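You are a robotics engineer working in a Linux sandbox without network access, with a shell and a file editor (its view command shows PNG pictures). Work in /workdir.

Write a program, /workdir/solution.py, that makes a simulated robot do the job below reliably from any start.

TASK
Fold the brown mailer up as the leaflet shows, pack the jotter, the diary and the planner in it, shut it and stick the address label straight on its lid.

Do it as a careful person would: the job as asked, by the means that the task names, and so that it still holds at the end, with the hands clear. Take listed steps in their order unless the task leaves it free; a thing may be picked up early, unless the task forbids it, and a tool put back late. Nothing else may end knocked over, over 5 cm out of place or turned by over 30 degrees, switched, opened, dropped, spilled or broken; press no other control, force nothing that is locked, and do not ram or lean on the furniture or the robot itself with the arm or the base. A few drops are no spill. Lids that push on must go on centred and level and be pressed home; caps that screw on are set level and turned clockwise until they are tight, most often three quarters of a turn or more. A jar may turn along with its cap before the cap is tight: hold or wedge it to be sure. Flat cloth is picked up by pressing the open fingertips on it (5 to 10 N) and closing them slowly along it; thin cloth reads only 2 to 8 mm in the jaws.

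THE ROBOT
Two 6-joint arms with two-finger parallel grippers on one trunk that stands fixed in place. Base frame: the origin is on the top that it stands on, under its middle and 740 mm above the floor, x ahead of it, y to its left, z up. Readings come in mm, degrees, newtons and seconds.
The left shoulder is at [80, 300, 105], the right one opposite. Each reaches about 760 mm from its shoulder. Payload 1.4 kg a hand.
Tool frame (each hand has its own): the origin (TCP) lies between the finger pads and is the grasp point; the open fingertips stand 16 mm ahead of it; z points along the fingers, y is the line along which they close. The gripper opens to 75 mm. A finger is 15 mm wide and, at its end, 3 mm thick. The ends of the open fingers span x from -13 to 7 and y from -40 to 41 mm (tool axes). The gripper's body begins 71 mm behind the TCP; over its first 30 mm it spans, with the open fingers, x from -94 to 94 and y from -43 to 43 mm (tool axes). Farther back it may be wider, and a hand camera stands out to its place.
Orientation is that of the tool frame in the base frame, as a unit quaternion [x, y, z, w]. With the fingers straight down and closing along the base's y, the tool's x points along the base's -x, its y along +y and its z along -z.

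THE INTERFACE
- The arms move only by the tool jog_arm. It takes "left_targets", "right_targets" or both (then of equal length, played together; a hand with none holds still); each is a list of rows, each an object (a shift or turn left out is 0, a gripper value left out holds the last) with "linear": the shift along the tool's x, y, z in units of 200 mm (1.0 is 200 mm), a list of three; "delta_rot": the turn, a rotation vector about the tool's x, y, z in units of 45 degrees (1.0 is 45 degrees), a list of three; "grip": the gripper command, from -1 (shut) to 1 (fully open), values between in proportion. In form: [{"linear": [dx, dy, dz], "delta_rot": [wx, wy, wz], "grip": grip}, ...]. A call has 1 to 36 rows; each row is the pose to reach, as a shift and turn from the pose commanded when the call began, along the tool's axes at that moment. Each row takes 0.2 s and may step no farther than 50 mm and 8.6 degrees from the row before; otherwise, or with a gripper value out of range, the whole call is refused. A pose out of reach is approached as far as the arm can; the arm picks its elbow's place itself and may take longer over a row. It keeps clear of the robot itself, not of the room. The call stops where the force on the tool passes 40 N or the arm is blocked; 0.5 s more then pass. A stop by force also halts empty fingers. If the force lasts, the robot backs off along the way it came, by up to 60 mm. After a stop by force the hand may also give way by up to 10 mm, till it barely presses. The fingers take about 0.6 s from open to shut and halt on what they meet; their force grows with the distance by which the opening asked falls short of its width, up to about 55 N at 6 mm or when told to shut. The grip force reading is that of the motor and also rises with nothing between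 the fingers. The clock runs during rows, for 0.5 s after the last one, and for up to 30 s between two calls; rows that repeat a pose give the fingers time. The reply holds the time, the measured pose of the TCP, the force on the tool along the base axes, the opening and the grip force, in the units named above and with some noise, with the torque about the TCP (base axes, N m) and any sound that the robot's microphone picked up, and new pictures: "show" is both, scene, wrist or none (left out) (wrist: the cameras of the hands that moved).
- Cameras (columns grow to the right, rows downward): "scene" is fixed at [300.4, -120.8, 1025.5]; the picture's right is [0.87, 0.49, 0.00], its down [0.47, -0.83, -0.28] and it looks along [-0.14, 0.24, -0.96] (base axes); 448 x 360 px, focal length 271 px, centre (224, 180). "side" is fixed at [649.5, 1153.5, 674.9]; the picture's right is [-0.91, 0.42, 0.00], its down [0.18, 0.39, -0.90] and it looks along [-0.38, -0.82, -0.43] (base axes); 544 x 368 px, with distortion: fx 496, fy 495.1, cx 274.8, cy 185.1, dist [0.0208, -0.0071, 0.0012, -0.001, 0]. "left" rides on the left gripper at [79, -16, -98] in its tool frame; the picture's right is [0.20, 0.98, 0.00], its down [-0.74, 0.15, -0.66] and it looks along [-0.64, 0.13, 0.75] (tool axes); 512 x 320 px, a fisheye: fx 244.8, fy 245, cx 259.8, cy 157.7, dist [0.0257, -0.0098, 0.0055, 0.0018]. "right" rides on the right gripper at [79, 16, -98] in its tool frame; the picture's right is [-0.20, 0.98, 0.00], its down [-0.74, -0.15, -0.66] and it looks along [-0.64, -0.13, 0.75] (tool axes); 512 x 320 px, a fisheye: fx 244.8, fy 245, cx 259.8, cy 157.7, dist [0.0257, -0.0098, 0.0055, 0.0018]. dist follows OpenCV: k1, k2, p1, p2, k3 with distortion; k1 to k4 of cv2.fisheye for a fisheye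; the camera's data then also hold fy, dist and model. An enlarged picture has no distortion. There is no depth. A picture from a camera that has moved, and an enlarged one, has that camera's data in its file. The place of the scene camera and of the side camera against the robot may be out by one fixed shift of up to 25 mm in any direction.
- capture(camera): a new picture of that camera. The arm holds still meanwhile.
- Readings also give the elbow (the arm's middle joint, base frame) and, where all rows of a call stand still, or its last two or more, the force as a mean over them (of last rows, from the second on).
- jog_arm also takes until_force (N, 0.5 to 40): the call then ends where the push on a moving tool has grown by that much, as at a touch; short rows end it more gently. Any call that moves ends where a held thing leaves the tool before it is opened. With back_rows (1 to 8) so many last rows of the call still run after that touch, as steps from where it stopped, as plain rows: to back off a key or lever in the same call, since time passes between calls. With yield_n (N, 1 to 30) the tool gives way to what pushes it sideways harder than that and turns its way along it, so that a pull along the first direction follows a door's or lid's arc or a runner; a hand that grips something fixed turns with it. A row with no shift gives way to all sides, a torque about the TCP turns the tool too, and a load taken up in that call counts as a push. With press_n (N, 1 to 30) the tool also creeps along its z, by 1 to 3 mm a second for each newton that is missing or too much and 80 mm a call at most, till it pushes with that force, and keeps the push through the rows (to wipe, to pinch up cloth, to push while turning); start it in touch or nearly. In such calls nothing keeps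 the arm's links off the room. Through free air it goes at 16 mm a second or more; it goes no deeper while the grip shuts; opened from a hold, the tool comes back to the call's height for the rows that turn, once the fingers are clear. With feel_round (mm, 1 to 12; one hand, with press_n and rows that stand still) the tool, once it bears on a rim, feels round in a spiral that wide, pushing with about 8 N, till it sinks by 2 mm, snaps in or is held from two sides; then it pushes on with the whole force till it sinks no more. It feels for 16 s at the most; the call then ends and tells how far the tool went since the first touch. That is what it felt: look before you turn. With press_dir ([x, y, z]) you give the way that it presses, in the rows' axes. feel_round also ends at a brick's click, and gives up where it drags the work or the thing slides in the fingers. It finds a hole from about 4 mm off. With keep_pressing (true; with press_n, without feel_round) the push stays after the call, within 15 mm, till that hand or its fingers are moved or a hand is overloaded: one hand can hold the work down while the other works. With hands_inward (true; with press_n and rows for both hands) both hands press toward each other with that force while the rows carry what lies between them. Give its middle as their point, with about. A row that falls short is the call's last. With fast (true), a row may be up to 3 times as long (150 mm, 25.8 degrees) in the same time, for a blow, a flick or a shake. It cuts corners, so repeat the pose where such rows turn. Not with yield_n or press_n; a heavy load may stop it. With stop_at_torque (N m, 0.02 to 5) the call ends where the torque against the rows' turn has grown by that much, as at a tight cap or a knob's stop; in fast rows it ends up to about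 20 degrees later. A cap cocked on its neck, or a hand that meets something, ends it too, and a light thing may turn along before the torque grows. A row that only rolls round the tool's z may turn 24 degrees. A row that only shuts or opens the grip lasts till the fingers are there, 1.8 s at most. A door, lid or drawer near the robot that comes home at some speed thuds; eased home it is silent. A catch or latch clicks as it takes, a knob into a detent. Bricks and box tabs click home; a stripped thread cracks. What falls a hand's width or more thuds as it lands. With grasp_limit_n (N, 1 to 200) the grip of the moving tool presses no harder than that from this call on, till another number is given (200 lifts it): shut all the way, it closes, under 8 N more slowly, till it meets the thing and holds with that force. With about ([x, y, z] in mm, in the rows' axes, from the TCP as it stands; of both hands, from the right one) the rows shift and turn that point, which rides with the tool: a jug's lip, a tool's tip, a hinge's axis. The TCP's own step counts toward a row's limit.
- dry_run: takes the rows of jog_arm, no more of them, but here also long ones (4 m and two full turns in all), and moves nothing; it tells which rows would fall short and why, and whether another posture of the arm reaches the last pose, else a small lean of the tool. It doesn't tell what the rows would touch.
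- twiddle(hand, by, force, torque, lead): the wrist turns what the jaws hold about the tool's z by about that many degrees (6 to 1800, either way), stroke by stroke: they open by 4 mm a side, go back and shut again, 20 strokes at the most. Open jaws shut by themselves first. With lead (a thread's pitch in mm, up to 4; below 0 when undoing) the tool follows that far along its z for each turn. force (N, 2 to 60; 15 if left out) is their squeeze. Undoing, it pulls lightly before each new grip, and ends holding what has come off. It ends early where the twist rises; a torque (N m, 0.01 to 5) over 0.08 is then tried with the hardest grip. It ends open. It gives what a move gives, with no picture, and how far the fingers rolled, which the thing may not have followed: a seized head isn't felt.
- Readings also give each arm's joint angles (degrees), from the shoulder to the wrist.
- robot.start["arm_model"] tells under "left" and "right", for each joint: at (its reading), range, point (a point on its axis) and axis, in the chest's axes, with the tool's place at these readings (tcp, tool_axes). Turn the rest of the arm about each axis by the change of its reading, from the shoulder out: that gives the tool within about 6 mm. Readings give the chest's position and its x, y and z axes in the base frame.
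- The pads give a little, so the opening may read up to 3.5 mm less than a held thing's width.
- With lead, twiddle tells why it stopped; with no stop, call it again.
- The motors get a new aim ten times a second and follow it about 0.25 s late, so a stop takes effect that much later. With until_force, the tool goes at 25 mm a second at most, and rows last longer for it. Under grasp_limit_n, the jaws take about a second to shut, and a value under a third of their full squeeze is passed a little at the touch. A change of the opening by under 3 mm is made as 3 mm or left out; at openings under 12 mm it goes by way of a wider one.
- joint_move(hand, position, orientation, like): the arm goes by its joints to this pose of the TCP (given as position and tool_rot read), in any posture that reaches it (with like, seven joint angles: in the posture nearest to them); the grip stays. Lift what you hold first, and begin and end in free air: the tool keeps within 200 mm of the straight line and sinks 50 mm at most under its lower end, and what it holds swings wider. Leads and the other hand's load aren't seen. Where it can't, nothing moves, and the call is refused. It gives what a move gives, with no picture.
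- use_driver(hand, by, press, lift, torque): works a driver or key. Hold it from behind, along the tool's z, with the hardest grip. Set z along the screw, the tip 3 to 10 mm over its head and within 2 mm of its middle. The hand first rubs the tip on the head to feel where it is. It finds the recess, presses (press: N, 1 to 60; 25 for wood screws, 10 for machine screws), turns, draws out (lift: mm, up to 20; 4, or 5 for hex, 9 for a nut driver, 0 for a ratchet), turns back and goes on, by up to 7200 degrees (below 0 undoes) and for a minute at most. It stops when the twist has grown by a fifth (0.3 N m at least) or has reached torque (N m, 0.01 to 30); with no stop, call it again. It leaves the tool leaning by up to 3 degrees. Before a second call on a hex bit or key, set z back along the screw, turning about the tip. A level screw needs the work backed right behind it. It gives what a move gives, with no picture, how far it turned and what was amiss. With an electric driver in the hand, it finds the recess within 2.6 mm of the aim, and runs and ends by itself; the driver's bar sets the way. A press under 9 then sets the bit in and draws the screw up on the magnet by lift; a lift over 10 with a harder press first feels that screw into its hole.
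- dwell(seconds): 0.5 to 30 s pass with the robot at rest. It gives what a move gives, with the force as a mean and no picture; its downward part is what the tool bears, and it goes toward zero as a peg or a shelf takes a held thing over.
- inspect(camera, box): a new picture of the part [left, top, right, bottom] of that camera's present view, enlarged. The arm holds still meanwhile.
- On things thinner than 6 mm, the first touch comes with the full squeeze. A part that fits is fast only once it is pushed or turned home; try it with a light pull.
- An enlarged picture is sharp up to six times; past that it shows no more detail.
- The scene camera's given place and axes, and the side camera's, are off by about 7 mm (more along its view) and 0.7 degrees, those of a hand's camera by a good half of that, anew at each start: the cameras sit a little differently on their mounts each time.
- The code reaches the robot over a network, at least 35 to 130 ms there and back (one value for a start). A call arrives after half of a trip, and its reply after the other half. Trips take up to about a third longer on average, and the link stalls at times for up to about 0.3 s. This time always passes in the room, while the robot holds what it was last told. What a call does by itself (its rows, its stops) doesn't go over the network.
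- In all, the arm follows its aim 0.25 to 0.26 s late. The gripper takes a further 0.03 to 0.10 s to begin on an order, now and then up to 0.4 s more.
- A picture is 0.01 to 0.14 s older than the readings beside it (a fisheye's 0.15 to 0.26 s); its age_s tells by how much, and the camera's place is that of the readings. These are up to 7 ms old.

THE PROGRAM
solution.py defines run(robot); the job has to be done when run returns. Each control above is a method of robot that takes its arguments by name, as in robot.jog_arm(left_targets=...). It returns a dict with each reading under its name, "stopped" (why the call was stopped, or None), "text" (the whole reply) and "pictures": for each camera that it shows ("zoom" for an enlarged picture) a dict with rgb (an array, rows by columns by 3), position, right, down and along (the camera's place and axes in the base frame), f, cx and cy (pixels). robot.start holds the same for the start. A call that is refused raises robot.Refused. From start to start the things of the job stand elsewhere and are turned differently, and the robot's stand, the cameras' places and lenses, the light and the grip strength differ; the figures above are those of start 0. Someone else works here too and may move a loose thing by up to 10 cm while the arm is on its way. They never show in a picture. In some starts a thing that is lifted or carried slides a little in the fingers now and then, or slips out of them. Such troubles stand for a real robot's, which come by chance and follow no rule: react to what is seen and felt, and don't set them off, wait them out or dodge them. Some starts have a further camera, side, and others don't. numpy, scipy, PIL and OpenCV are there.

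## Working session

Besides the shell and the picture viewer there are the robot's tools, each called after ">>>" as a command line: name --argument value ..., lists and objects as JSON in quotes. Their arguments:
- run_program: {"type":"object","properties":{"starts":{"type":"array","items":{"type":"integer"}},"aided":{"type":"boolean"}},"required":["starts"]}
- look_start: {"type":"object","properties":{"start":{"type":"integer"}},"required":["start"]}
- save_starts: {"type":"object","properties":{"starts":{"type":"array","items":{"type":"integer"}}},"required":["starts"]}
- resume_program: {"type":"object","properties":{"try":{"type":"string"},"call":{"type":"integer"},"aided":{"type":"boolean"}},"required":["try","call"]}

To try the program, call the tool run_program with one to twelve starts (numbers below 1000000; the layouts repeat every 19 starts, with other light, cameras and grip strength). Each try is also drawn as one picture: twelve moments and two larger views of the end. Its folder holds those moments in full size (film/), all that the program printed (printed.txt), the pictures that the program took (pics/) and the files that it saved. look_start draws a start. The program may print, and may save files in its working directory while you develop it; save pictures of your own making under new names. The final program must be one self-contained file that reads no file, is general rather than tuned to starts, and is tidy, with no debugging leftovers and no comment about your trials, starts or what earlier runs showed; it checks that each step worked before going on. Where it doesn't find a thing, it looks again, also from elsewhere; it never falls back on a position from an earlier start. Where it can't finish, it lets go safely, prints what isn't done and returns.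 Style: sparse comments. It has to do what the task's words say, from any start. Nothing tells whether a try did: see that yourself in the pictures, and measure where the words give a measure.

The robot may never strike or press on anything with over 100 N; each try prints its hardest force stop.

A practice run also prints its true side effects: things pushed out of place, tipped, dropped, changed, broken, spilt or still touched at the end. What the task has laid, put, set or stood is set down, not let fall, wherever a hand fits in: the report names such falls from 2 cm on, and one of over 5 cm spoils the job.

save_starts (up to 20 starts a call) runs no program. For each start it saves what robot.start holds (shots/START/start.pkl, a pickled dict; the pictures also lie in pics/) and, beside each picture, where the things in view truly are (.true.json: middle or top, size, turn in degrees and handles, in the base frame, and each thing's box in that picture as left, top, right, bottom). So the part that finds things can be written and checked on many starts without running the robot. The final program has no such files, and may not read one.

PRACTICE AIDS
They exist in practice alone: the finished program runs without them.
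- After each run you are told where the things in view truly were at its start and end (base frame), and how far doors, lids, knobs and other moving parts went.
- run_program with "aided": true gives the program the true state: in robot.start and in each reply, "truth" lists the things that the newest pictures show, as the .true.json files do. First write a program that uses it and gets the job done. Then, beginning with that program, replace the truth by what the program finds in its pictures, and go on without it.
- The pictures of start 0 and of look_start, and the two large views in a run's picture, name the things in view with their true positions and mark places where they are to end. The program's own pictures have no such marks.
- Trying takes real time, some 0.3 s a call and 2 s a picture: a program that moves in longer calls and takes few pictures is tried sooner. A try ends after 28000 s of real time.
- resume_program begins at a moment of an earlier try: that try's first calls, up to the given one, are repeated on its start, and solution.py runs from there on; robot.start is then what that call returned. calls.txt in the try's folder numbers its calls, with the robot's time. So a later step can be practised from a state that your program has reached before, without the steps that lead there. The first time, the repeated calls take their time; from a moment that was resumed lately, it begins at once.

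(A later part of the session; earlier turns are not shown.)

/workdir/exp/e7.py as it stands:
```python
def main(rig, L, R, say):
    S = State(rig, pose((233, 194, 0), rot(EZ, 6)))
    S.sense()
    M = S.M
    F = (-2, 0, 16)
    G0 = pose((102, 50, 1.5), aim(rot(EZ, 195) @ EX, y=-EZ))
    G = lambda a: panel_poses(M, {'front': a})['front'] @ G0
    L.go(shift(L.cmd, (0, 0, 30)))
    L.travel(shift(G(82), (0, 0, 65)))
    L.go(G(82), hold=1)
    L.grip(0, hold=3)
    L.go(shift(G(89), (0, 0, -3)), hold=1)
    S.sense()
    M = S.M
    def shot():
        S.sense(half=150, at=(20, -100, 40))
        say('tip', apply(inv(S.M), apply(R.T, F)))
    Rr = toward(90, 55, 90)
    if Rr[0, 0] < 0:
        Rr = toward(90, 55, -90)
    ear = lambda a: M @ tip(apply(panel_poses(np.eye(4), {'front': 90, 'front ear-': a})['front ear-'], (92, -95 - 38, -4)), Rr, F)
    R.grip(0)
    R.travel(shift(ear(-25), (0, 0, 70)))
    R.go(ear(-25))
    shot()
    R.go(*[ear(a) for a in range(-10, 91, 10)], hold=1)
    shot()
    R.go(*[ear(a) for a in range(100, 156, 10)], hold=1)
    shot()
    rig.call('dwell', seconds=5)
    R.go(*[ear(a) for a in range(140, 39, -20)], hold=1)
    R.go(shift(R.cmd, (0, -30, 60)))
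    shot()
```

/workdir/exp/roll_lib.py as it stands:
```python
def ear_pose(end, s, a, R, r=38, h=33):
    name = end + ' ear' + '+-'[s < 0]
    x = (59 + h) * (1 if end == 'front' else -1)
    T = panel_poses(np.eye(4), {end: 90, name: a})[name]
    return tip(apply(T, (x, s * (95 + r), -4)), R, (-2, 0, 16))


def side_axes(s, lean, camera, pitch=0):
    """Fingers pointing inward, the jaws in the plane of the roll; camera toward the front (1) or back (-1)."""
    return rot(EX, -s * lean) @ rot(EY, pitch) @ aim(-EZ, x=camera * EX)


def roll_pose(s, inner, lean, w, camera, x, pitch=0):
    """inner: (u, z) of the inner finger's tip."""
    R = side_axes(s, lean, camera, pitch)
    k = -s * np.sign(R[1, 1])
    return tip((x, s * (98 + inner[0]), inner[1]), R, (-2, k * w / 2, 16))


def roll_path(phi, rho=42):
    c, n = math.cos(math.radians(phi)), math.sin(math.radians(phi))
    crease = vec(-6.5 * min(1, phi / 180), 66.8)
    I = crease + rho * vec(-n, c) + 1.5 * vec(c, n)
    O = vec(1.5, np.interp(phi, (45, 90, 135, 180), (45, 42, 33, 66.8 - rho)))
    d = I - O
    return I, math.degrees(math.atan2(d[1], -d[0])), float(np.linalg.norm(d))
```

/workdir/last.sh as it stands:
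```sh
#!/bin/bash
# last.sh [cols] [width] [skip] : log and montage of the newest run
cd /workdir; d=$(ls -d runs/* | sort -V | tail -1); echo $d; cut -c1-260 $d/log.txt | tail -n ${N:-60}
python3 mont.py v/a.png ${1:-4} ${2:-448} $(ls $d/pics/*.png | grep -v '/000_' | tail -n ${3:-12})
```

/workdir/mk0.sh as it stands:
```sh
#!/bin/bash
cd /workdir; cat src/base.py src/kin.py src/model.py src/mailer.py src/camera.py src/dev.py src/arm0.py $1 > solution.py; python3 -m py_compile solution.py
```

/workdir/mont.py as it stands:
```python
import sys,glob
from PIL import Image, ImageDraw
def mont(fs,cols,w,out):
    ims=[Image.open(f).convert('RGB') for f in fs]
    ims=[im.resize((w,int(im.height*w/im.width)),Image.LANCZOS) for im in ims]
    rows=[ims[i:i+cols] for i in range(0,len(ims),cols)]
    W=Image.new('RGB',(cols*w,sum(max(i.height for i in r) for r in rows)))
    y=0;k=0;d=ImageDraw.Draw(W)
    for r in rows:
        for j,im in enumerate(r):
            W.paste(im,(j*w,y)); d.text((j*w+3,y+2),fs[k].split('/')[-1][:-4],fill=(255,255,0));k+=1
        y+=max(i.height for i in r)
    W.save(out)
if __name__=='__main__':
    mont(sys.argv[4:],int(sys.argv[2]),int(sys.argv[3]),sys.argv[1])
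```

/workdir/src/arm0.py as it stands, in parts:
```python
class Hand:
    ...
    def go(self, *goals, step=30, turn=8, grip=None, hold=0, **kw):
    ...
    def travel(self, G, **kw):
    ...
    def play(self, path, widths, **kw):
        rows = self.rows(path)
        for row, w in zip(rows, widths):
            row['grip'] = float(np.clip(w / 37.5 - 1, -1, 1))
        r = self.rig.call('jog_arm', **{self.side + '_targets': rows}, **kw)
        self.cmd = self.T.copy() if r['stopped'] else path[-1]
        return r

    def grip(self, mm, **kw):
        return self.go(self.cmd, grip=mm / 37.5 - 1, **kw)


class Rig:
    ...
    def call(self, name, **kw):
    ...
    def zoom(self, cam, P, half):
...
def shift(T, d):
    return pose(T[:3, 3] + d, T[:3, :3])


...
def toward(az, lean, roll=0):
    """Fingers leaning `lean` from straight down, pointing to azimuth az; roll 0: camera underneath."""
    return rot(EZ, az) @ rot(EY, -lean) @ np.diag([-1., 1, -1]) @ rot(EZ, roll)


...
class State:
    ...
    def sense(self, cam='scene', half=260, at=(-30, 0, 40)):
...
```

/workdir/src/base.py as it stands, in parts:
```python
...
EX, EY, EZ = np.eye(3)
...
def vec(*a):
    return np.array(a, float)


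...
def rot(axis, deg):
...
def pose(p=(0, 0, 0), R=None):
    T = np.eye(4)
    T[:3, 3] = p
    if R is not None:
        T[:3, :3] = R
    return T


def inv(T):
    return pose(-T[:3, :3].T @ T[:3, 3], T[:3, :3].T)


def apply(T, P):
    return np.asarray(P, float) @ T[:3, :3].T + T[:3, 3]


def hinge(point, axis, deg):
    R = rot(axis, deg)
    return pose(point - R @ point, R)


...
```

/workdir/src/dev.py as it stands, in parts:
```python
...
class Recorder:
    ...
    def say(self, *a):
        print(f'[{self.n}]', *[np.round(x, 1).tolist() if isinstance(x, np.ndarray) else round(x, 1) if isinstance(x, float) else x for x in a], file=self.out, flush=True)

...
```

```bash
cd /workdir && cat exp/roll_lib.py > exp/e7.py && cat >> exp/e7.py <<'E'


def main(rig, L, R, say):
    S = State(rig, pose((233, 194, 0), rot(EZ, 7)))
    S.sense()
    M = S.M
    L.cmd = shift(L.T, (0, 0, -4))
    F = (-2, 0, 16)
    def shot(F=F):
        S.sense(half=150, at=(20, -100, 40))
        say('tip', apply(inv(S.M), apply(R.T, F)))
    ear = lambda a: M @ ear_pose('front', -1, a, toward(90, 35, 0))
    R.grip(0)
    R.travel(shift(ear(-25), (0, 0, 60)))
    R.go(ear(-25))
    R.go(*[ear(a) for a in range(-10, 91, 10)], hold=1)
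    shot()
    R.go(*[ear(a) for a in range(100, 141, 10)], hold=1)
    shot()
    rig.call('dwell', seconds=5)
    R.go(*[ear(a) for a in range(130, 39, -15)], hold=1)
    R.go(shift(R.cmd, (0, -30, 70)))
    shot()
    M = S.M
    held = L.cmd
    L.go(M @ hinge(vec(0, 236, 0), -EX, 8) @ inv(M) @ held, step=8, hold=1)
    shot()
    rig.zoom('side', apply(M, (0, -100, 30)), 200)
    P = lambda I, l, w: M @ roll_pose(-1, I, l, w, -1, -5)
    R.travel(P((175, 90), 62, 0))
    R.go(P((170, 24), 62, 0), P((105, 20), 62, 0), step=15)
    shot()
    L.go(held, step=8, hold=1)
    shot()
    R.go(*[P((105 * math.cos(math.radians(a)), 105 * math.sin(math.radians(a))), 60 - a / 10, 0) for a in range(15, 96, 8)], hold=1)
    shot()
    rig.zoom('side', apply(M, (0, -100, 50)), 150)
E
./mk0.sh exp/e7.py; grep -n "" runs/016_start9/calls.txt | sed -n 84,88p
```

```text
84:84 156.7 s jog_arm
85:85 157.7 s jog_arm
86:86 157.7 s inspect
87:87 159.1 s jog_arm
88:88 164.7 s jog_arm
```

>>> resume_program --try "016_start9" --call 85 --aided true

```text
start 9: the program ran to its end; ended at 189 s after 25 calls; force stops 0; side effects: order front is still touched; order left inner is still touched; picture: runs/017_start9/film.png
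truly, at the start (base frame, mm): brown mailer middle [257.0, 202.0, 2.0], turned 94.0 degrees; jotter middle [284.0, -107.0, 8.0], turned 90.0 degrees; brown mailer inside top [253.0, 202.0, 3.0], turned 94.0 degrees; diary middle [173.0, -138.0, 8.0], turned 80.0 degrees; planner middle [7.0, -160.0, 8.0], turned 92.0 degrees; address label middle [253.0, 509.0, 75.0], turned 85.0 degrees; brown mailer right front ear middle [338.0, 330.0, 2.0], turned to -0.0 degrees (shut 90.0, open 0.0); brown mailer front wall middle [348.0, 209.0, 2.0], turned to -0.0 degrees (shut 90.0, open 0.0); brown mailer right outer wall middle [247.0, 333.0, 2.0], turned to -0.0 degrees (shut 90.0, open 0.0); brown mailer right wall top middle [244.0, 369.0, 2.0], turned to 0.0 degrees (shut 90.0, open 0.0); spare roller middle [208.0, -300.0, 17.0], turned 90.0 degrees; brown mailer right inner wall middle [241.0, 404.0, 2.0], turned to 0.0 degrees (shut 90.0, open 0.0); brown mailer left front ear middle [357.0, 89.0, 2.0], turned to -0.0 degrees (shut 90.0, open 0.0); brown mailer right back ear middle [158.0, 316.0, 2.0], turned to 0.0 degrees (shut 90.0, open 0.0); brown mailer back wall middle [166.0, 195.0, 2.0], turned to -0.0 degrees (shut 90.0, open 0.0); brown mailer left outer wall middle [267.0, 72.0, 2.0], turned to -0.0 degrees (shut 90.0, open 0.0)
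truly, at the end (base frame, mm): brown mailer middle [232.0, 195.0, 2.0], turned 96.0 degrees; jotter middle [284.0, -107.0, 8.0], turned 90.0 degrees; brown mailer inside top [228.0, 195.0, 3.0], turned 96.0 degrees; diary middle [173.0, -138.0, 8.0], turned 80.0 degrees; planner middle [7.0, -160.0, 8.0], turned 92.0 degrees; address label middle [253.0, 509.0, 75.0], turned 85.0 degrees; brown mailer left inner wall middle [242.0, 110.0, 103.0], turned to 8.3 degrees (shut 90.0, open 0.0); brown mailer left wall top middle [243.0, 99.0, 70.0], turned to 11.0 degrees (shut 90.0, open 0.0); brown mailer front wall middle [291.0, 202.0, 34.0], turned to 89.1 degrees (shut 90.0, open 0.0); brown mailer right front ear middle [278.0, 322.0, 33.0], turned to -1.2 degrees (shut 90.0, open 0.0); brown mailer left outer wall middle [243.0, 98.0, 34.0], turned to 90.4 degrees (shut 90.0, open 0.0); brown mailer left front ear middle [276.0, 105.0, 33.0], turned to 90.3 degrees (shut 90.0, open 0.0); brown mailer right outer wall middle [217.0, 325.0, 2.0], turned to 0.8 degrees (shut 90.0, open 0.0); brown mailer left back ear middle [156.0, 65.0, 2.0], turned to 0.2 degrees (shut 90.0, open 0.0); brown mailer right wall top middle [214.0, 361.0, 2.0], turned to 0.7 degrees (shut 90.0, open 0.0); brown mailer back wall middle [141.0, 185.0, 2.0], turned to -0.0 degrees (shut 90.0, open 0.0)
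truly, parts that move: brown mailer right front ear turns from 90 (shut) to 0 (open) degrees: -0 at the start, -1.3 to -0 on the way, -1.2 at the end; brown mailer front wall turns from 90 (shut) to 0 (open) degrees: -0 at the start, -0 to 89.2 on the way, 89.1 at the end; brown mailer right outer wall turns from 90 (shut) to 0 (open) degrees: -0 at the start, -0 to 2.2 on the way, 0.8 at the end; brown mailer right wall top turns from 90 (shut) to 0 (open) degrees: 0 at the start, 0 to 0.7 on the way, 0.7 at the end; brown mailer right inner wall turns from 90 (shut) to 0 (open) degrees: 0 at the start, 0 to 0.5 on the way, 0.5 at the end; brown mailer left front ear turns from 90 (shut) to 0 (open) degrees: -0 at the start, -1.3 to 145.1 on the way, 90.3 at the end; brown mailer right back ear turns from 90 (shut) to 0 (open) degrees: 0 at the start, 0 to 0.5 on the way, 0.5 at the end; brown mailer back wall turns from 90 (shut) to 0 (open) degrees: -0 at the start, -0.1 to -0 on the way, -0 at the end
```

```bash
cd /workdir && N=100 ./last.sh 3 448 9
```

```text
runs/017_start9
[3] zoom scene M[233, 194, 2] yaw97 tilt0 FW=89 RFE=-1 LFE=-1
[4] jog_a r 159.1 [331.8, -153.5, 118.5] F [-0.8, -0.6, 0.0] M [-2.0, -3.0, 0.0] q [29.0, 19.0, 84.0, 78.0, 92.0, -0.0] o 0.0 
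[4] travel margin 39 minz 102.0 11
[5] jog_a r 161.9 [328.6, 66.4, 107.5] F [-3.6, -3.3, -0.5] M [-5.0, 0.0, -8.0] q [48.0, 25.0, 81.0, 50.0, 65.0, -43.0] o 0.0 
[6] jog_a r 162.9 [329.1, 66.5, 49.6] F [0.6, -0.7, 2.2] M [-9.0, 4.0, -2.0] q [48.0, 27.0, 92.0, 37.0, 65.0, -43.0] o 0.0 
[7] jog_a r 165.9 [271.1, 84.7, 48.6] F [1.5, -2.6, 1.5] M [5.0, 6.0, 4.0] q [56.0, 21.0, 100.0, 30.0, 69.0, -35.0] o 0.0 
[8] zoom scene M[233, 194, 2] yaw97 tilt0 LFE=88 FW=89 RFE=-1
[8] tip [24.7, -102.4, 36.6]
[9] jog_a r 167.7 [273.4, 113.6, 47.2] F [-0.9, -4.2, 0.8] M [3.0, -6.0, 2.0] q [58.0, 27.0, 92.0, 33.0, 70.0, -33.0] o 0.0 
[10] zoom scene M[233, 194, 2] yaw97 tilt0 LFE=145 FW=89 RFE=-1
[10] tip [30.4, -74.1, 35.1]
[12] jog_a r 175.4 [287.9, 61.6, 47.8] F [-0.8, -0.2, 0.0] M [3.0, -1.0, -1.0] q [52.0, 20.0, 102.0, 32.0, 66.0, -39.0] o 0.0 
[13] jog_a r 176.6 [287.1, 31.9, 116.8] F [-2.7, -1.8, -2.3] M [-1.0, -6.0, -3.0] q [49.0, 12.0, 95.0, 47.0, 65.0, -42.0] o 0.0 
[14] zoom scene M[233, 194, 2] yaw97 tilt0 FW=89 RFE=-1 LFE=85
[14] tip [34.0, -156.7, 104.8]
[15] jog_a l 178.2 [285.6, 259.1, 63.8] F [-1.0, -0.7, -2.2] M [19.0, 1.0, -3.0] q [5.0, -9.0, 126.0, 60.0, 68.0, -78.0] o 2.2 
[16] zoom scene M[231, 198, 26] yaw96 tilt8 FW=86 RFE=-1 LFE=85 ROW=2 RWT=1
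[16] tip [38.5, -160.2, 105.2]
[17] zoom side M[231, 198, 26] yaw96 tilt8 FW=86 RFE=-1 LFE=85 ROW=2 RWT=1
[17] travel margin 27 minz 89.6 12
[18] jog_a r 181.3 [259.2, -92.5, 97.0] F [2.3, 0.4, 1.0] M [-7.0, -3.0, 0.0] q [14.0, 2.0, 130.0, 34.0, 29.0, 16.0] o 0.0 
[19] jog_a r 183.9 [249.7, -23.0, 28.6] F [0.1, -0.8, 1.0] M [1.0, 5.0, -2.0] q [28.0, 14.0, 140.0, -9.0, 34.0, 40.0] o 0.0 
[20] zoom scene M[232, 198, 26] yaw96 tilt8 FW=86 RFE=-1 ROW=2 RWT=1 LFE=85
[20] tip [-3.8, -207.5, 21.1]
[21] jog_a l 185.5 [286.4, 250.0, 42.1] F [-0.9, 1.2, 9.1] M [-21.0, 0.0, -5.0] q [12.0, -7.0, 129.0, 54.0, 76.0, -71.0] o 2.2 
[22] zoom scene M[232, 195, 2] yaw96 tilt0 LIW=6 FW=89 LWT=6 RFE=-1 LOW=11 ROW=1 LFE=85 RWT=1
[22] tip [-3.5, -204.6, 21.1]
[23] jog_a r 188.6 [237.1, 92.0, 116.2] F [-0.9, -4.0, 0.1] M [4.0, -6.0, 4.0] q [49.0, 12.0, 111.0, 18.0, 55.0, 54.0] o 0.0 
[24] zoom scene M[232, 195, 2] yaw96 tilt0 LIW=8 LWT=11 FW=89 RFE=-1 LOW=90 LFE=90 ROW=1 RWT=1
[24] tip [-3.9, -90.6, 106.0]
[25] zoom side M[232, 195, 2] yaw96 tilt0 LIW=8 LWT=11 FW=89 RFE=-1 LOW=90 LFE=90 ROW=1 RWT=1
```

View /workdir/v/a.png

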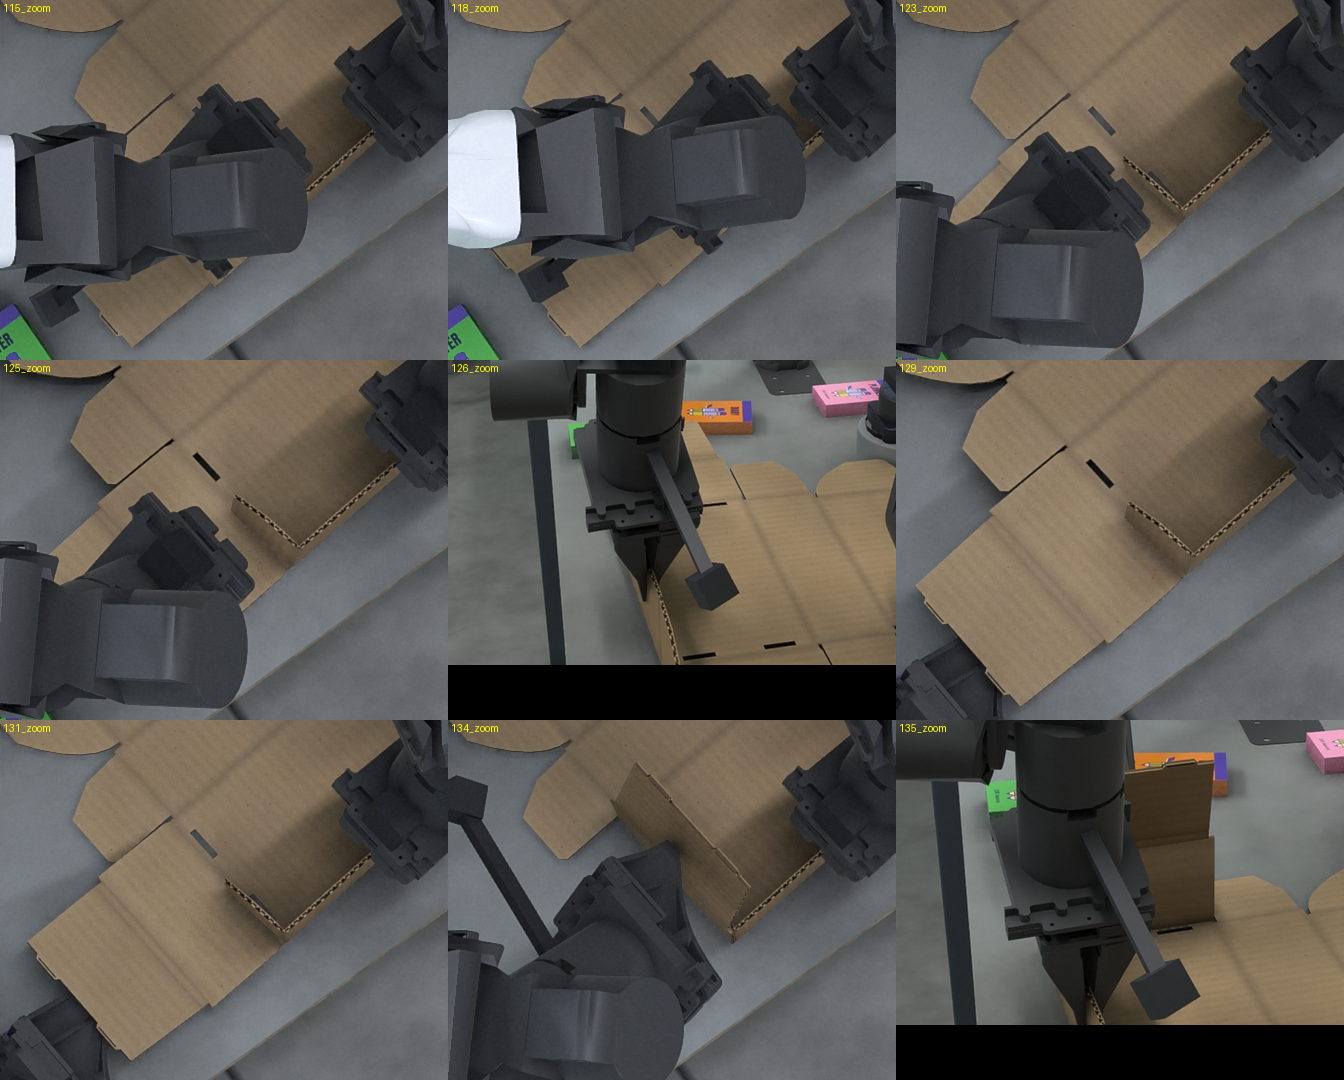

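```bash
cd /workdir && cat exp/roll_lib.py > exp/e8.py && cat >> exp/e8.py <<'E'


def main(rig, L, R, say):
    S = State(rig, pose((232, 195, 0), rot(EZ, 6)))
    S.sense()
    M = S.M
    L.cmd = shift(L.T, (0, 0, -4))
    P = lambda I, l, w: M @ roll_pose(-1, I, l, w, -1, -5)
    def shot():
        S.sense(half=150, at=(20, -100, 40))
        rig.zoom('side', apply(M, (0, -100, 50)), 130)
        say('tips', [apply(inv(S.M), apply(R.T, (-2, k * R.opening / 2, 16))).round() for k in (1, -1)])
    ws = [10, 20, 30, 40, 50, 58, 58]
    R.play([P((-9, 104), 50 + w / 8, w) for w in ws], ws)
    def roll(a, b):
        steps = [roll_path(p) for p in range(a, b + 1, 5)]
        steps += steps[-1:] * 2
        R.play([P(I, min(l, 58), w) for I, l, w in steps], [w for I, l, w in steps])
    roll(20, 70)
    shot()
    roll(75, 120)
    shot()
    roll(125, 160)
    shot()
    roll(165, 180)
    shot()
    R.grip(0, hold=3)
    shot()
    R.grip(40, hold=3)
    R.go(shift(R.cmd, (0, 0, 80)))
    shot()
    L.grip(40, hold=3)
    L.go(shift(L.cmd, (0, 0, 60)))
    shot()
    rig.call('capture', camera='right')
E
./mk0.sh exp/e8.py; tail -3 runs/017_start9/calls.txt
```

```text
108 188.6 s jog_arm
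109 188.6 s inspect
110 188.7 s inspect
```

>>> resume_program --try "017_start9" --call 108 --aided true

```text
start 9: the program ran to its end; ended at 210 s after 28 calls; force stops 0; side effects: none; picture: runs/018_start9/film.png
truly, at the start (base frame, mm): brown mailer middle [257.0, 202.0, 2.0], turned 94.0 degrees; jotter middle [284.0, -107.0, 8.0], turned 90.0 degrees; brown mailer inside top [253.0, 202.0, 3.0], turned 94.0 degrees; diary middle [173.0, -138.0, 8.0], turned 80.0 degrees; planner middle [7.0, -160.0, 8.0], turned 92.0 degrees; address label middle [253.0, 509.0, 75.0], turned 85.0 degrees; brown mailer right front ear middle [338.0, 330.0, 2.0], turned to -0.0 degrees (shut 90.0, open 0.0); brown mailer front wall middle [348.0, 209.0, 2.0], turned to -0.0 degrees (shut 90.0, open 0.0); brown mailer right outer wall middle [247.0, 333.0, 2.0], turned to -0.0 degrees (shut 90.0, open 0.0); brown mailer right wall top middle [244.0, 369.0, 2.0], turned to 0.0 degrees (shut 90.0, open 0.0); spare roller middle [208.0, -300.0, 17.0], turned 90.0 degrees; brown mailer right inner wall middle [241.0, 404.0, 2.0], turned to 0.0 degrees (shut 90.0, open 0.0); brown mailer left front ear middle [357.0, 89.0, 2.0], turned to -0.0 degrees (shut 90.0, open 0.0); brown mailer right back ear middle [158.0, 316.0, 2.0], turned to 0.0 degrees (shut 90.0, open 0.0); brown mailer back wall middle [166.0, 195.0, 2.0], turned to -0.0 degrees (shut 90.0, open 0.0); brown mailer left outer wall middle [267.0, 72.0, 2.0], turned to -0.0 degrees (shut 90.0, open 0.0)
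truly, at the end (base frame, mm): brown mailer middle [232.0, 196.0, 2.0], turned 96.0 degrees; jotter middle [284.0, -107.0, 8.0], turned 90.0 degrees; brown mailer inside top [228.0, 195.0, 3.0], turned 96.0 degrees; diary middle [173.0, -138.0, 8.0], turned 80.0 degrees; planner middle [7.0, -160.0, 8.0], turned 92.0 degrees; address label middle [253.0, 509.0, 75.0], turned 85.0 degrees; brown mailer left wall top middle [242.0, 101.0, 68.0], turned to 69.4 degrees (shut 90.0, open 0.0); brown mailer left inner wall middle [242.0, 105.0, 37.0], turned to 109.4 degrees (shut 90.0, open 0.0); brown mailer left outer wall middle [243.0, 98.0, 34.0], turned to 89.9 degrees (shut 90.0, open 0.0); brown mailer left front ear middle [275.0, 105.0, 33.0], turned to 89.6 degrees (shut 90.0, open 0.0); brown mailer front wall middle [291.0, 202.0, 34.0], turned to 89.0 degrees (shut 90.0, open 0.0); brown mailer right front ear middle [278.0, 323.0, 33.0], turned to -1.2 degrees (shut 90.0, open 0.0); brown mailer left back ear middle [155.0, 65.0, 2.0], turned to 0.2 degrees (shut 90.0, open 0.0); brown mailer right outer wall middle [218.0, 326.0, 2.0], turned to 0.7 degrees (shut 90.0, open 0.0); brown mailer back wall middle [141.0, 186.0, 2.0], turned to -0.0 degrees (shut 90.0, open 0.0); brown mailer right wall top middle [214.0, 361.0, 2.0], turned to 0.7 degrees (shut 90.0, open 0.0)
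truly, parts that move: brown mailer right front ear turns from 90 (shut) to 0 (open) degrees: -0 at the start, -1.2 to -0 on the way, -1.2 at the end; brown mailer front wall turns from 90 (shut) to 0 (open) degrees: -0 at the start, -0 to 89.2 on the way, 89 at the end; brown mailer right outer wall turns from 90 (shut) to 0 (open) degrees: -0 at the start, -0 to 2.2 on the way, 0.7 at the end; brown mailer right wall top turns from 90 (shut) to 0 (open) degrees: 0 at the start, 0 to 0.7 on the way, 0.7 at the end; brown mailer right inner wall turns from 90 (shut) to 0 (open) degrees: 0 at the start, 0 to 0.5 on the way, 0.5 at the end; brown mailer left front ear turns from 90 (shut) to 0 (open) degrees: -0 at the start, -1.3 to 145.1 on the way, 89.6 at the end; brown mailer right back ear turns from 90 (shut) to 0 (open) degrees: 0 at the start, 0 to 0.5 on the way, 0.5 at the end; brown mailer back wall turns from 90 (shut) to 0 (open) degrees: -0 at the start, -0.1 to -0 on the way, -0 at the end
```

```bash
cd /workdir && N=100 ./last.sh 4 400 16 | grep -v "zoom side"
```

```text
runs/018_start9
[3] zoom scene M[232, 195, 2] yaw96 tilt0 LIW=8 LWT=11 FW=89 RFE=-1 LOW=90 LFE=90 ROW=1 RWT=1
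[4] jog_a r 190.7 [237.3, 79.3, 94.2] F [0.1, -1.3, 3.7] M [6.0, -3.0, -1.0] q [46.0, 11.0, 124.0, -1.0, 49.0, 58.0] o 57.7 
[5] jog_a r 193.9 [234.1, 106.9, 78.0] F [-2.0, -4.2, 1.4] M [5.0, 3.0, -1.0] q [52.0, 18.0, 108.0, 20.0, 61.0, 55.0] o 57.7 
[6] zoom scene M[232, 195, 2] yaw96 tilt0 LWT=70 LIW=11 LOW=90 FW=89 LFE=90 RFE=-1 ROW=1 RWT=1
[7] tips [array([ -5., -56.,  86.]), array([ -6., -98.,  47.])]
[8] jog_a r 197.0 [232.9, 114.3, 61.2] F [-1.4, -3.7, 2.8] M [4.0, 4.0, 2.0] q [59.0, 34.0, 76.0, 57.0, 80.0, 54.0] o 43.1 
[9] zoom scene M[232, 195, 2] yaw96 tilt0 LWT=100 LIW=24 LOW=90 LFE=90 FW=89 RFE=-1 ROW=1 RWT=1
[10] tips [array([ -6., -55.,  52.]), array([ -6., -97.,  40.])]
[11] jog_a r 200.2 [233.0, 109.3, 49.3] F [2.5, 0.8, 7.6] M [35.0, 13.0, -4.0] q [62.0, 49.0, 53.0, 79.0, 89.0, 56.0] o 24.1 
[12] zoom scene M[232, 195, 2] yaw96 tilt0 LIW=61 LOW=90 LWT=99 LFE=90 FW=89 RFE=-1 ROW=1 RWT=1
[13] tips [array([ -6., -73.,  33.]), array([ -6., -97.,  33.])]
[14] jog_a r 202.1 [234.0, 102.5, 48.7] F [2.6, 0.4, 12.3] M [11.0, -8.0, 0.0] q [61.0, 45.0, 60.0, 75.0, 88.0, 56.0] o 10.4 
[15] zoom scene M[232, 196, 2] yaw96 tilt0 LIW=109 LOW=90 LWT=69 LFE=90 FW=89 RFE=-1 ROW=1 RWT=1
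[16] tips [array([ -6., -88.,  33.]), array([ -6., -98.,  33.])]
[17] jog_a r 203.6 [233.9, 102.0, 48.7] F [1.0, -2.3, 10.4] M [21.0, 8.0, 3.0] q [61.0, 45.0, 60.0, 75.0, 89.0, 56.0] o 8.4 
[18] zoom scene M[232, 196, 2] yaw96 tilt0 LIW=110 LOW=90 LWT=70 LFE=90 FW=89 RFE=-1 ROW=1 RWT=1
[19] tips [array([ -6., -89.,  33.]), array([ -6., -98.,  33.])]
[20] jog_a r 205.7 [233.5, 102.2, 49.4] F [1.0, 0.5, 1.0] M [1.0, 2.0, -3.0] q [61.0, 45.0, 60.0, 75.0, 89.0, 56.0] o 40.6 
[21] jog_a r 206.8 [235.1, 100.1, 97.7] F [-1.5, -3.4, -1.2] M [2.0, 0.0, -1.0] q [62.0, 47.0, 45.0, 88.0, 90.0, 56.0] o 40.6 {'right hand out of re': 'row 3 (row 3: joint 4 at its end (1 is at the shoulder); sho'}
[22] zoom scene M[232, 196, 2] yaw96 tilt0 LWT=69 FW=89 LIW=109 LOW=90 LFE=90 RFE=-1 ROW=1 RWT=1
[23] tips [array([ -5., -75.,  82.]), array([  -5., -116.,   82.])]
[24] jog_a l 208.9 [286.7, 250.3, 42.7] F [-0.4, 0.0, 0.5] M [1.0, 2.0, -1.0] q [12.0, -7.0, 129.0, 54.0, 76.0, -71.0] o 40.0 
[25] jog_a l 209.9 [287.0, 250.1, 97.8] F [-0.4, 0.8, -3.0] M [-2.0, -7.0, 4.0] q [12.0, -9.0, 118.0, 67.0, 76.0, -71.0] o 40.0 
[26] zoom scene M[232, 196, 2] yaw96 tilt0 LWT=69 LIW=109 LOW=90 LFE=90 FW=89 RFE=-1 ROW=1 RWT=1
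[27] tips [array([ -5., -75.,  82.]), array([  -5., -116.,   82.])]
```

View /workdir/v/a.png

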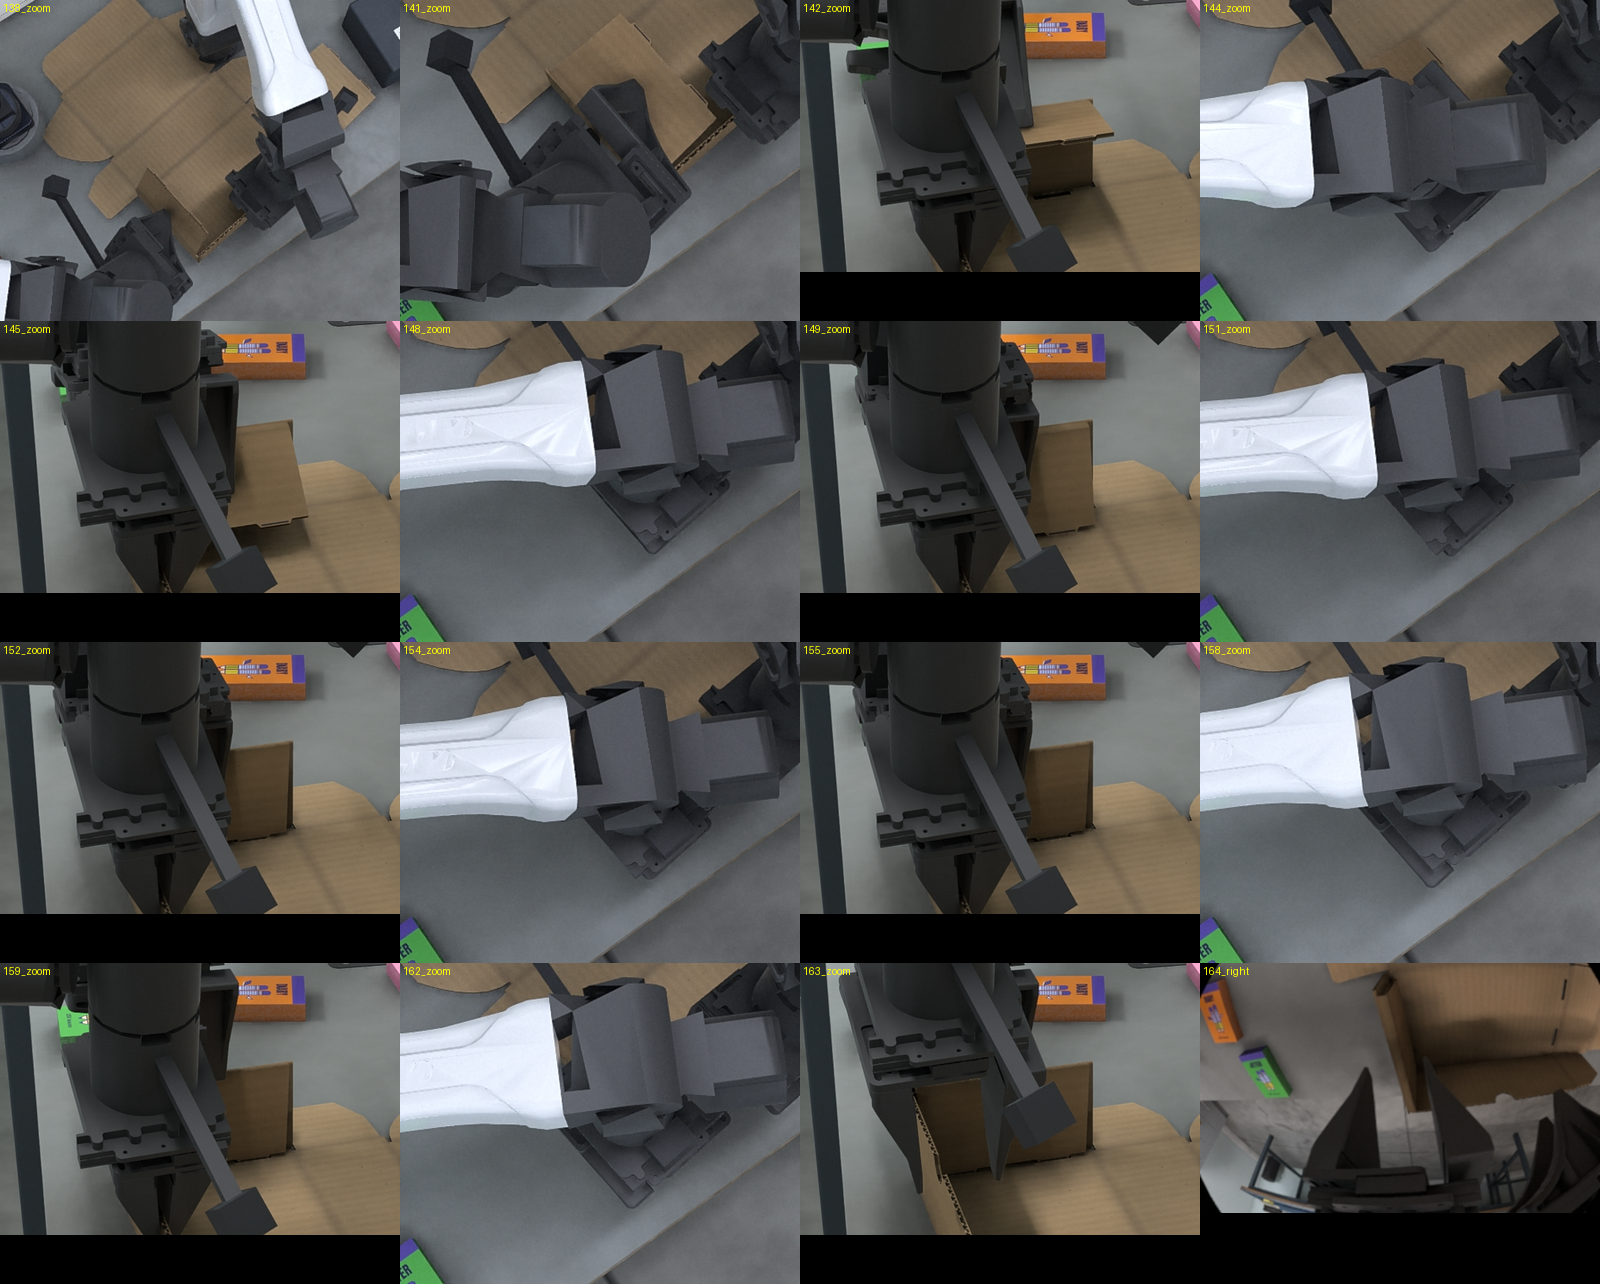

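```bash
cd /workdir && ls && wc -l src/* exp/* *.py *.sh
```

```text
__pycache__
design.py
devlib.py
exp
last.sh
mk0.sh
mont.py
pics
runs
shots
solution.py
src
start0
t_grip.py
t_ik.py
t_kin.py
t_rect.py
v
  194 src/arm0.py
   79 src/base.py
   36 src/camera.py
   73 src/clear.py
   46 src/dev.py
   51 src/kin.py
   75 src/mailer.py
    1 src/model.py
   43 src/oldkin.py
   25 exp/e1.py
   12 exp/e2.py
   22 exp/e3.py
   31 exp/e4.py
   25 exp/e5.py
   25 exp/e6.py
   63 exp/e7.py
   61 exp/e8.py
   26 exp/roll_lib.py
   45 design.py
   19 devlib.py
   15 mont.py
  543 solution.py
   21 t_grip.py
   11 t_ik.py
   19 t_kin.py
   12 t_rect.py
    4 last.sh
    2 mk0.sh
 1579 total
```

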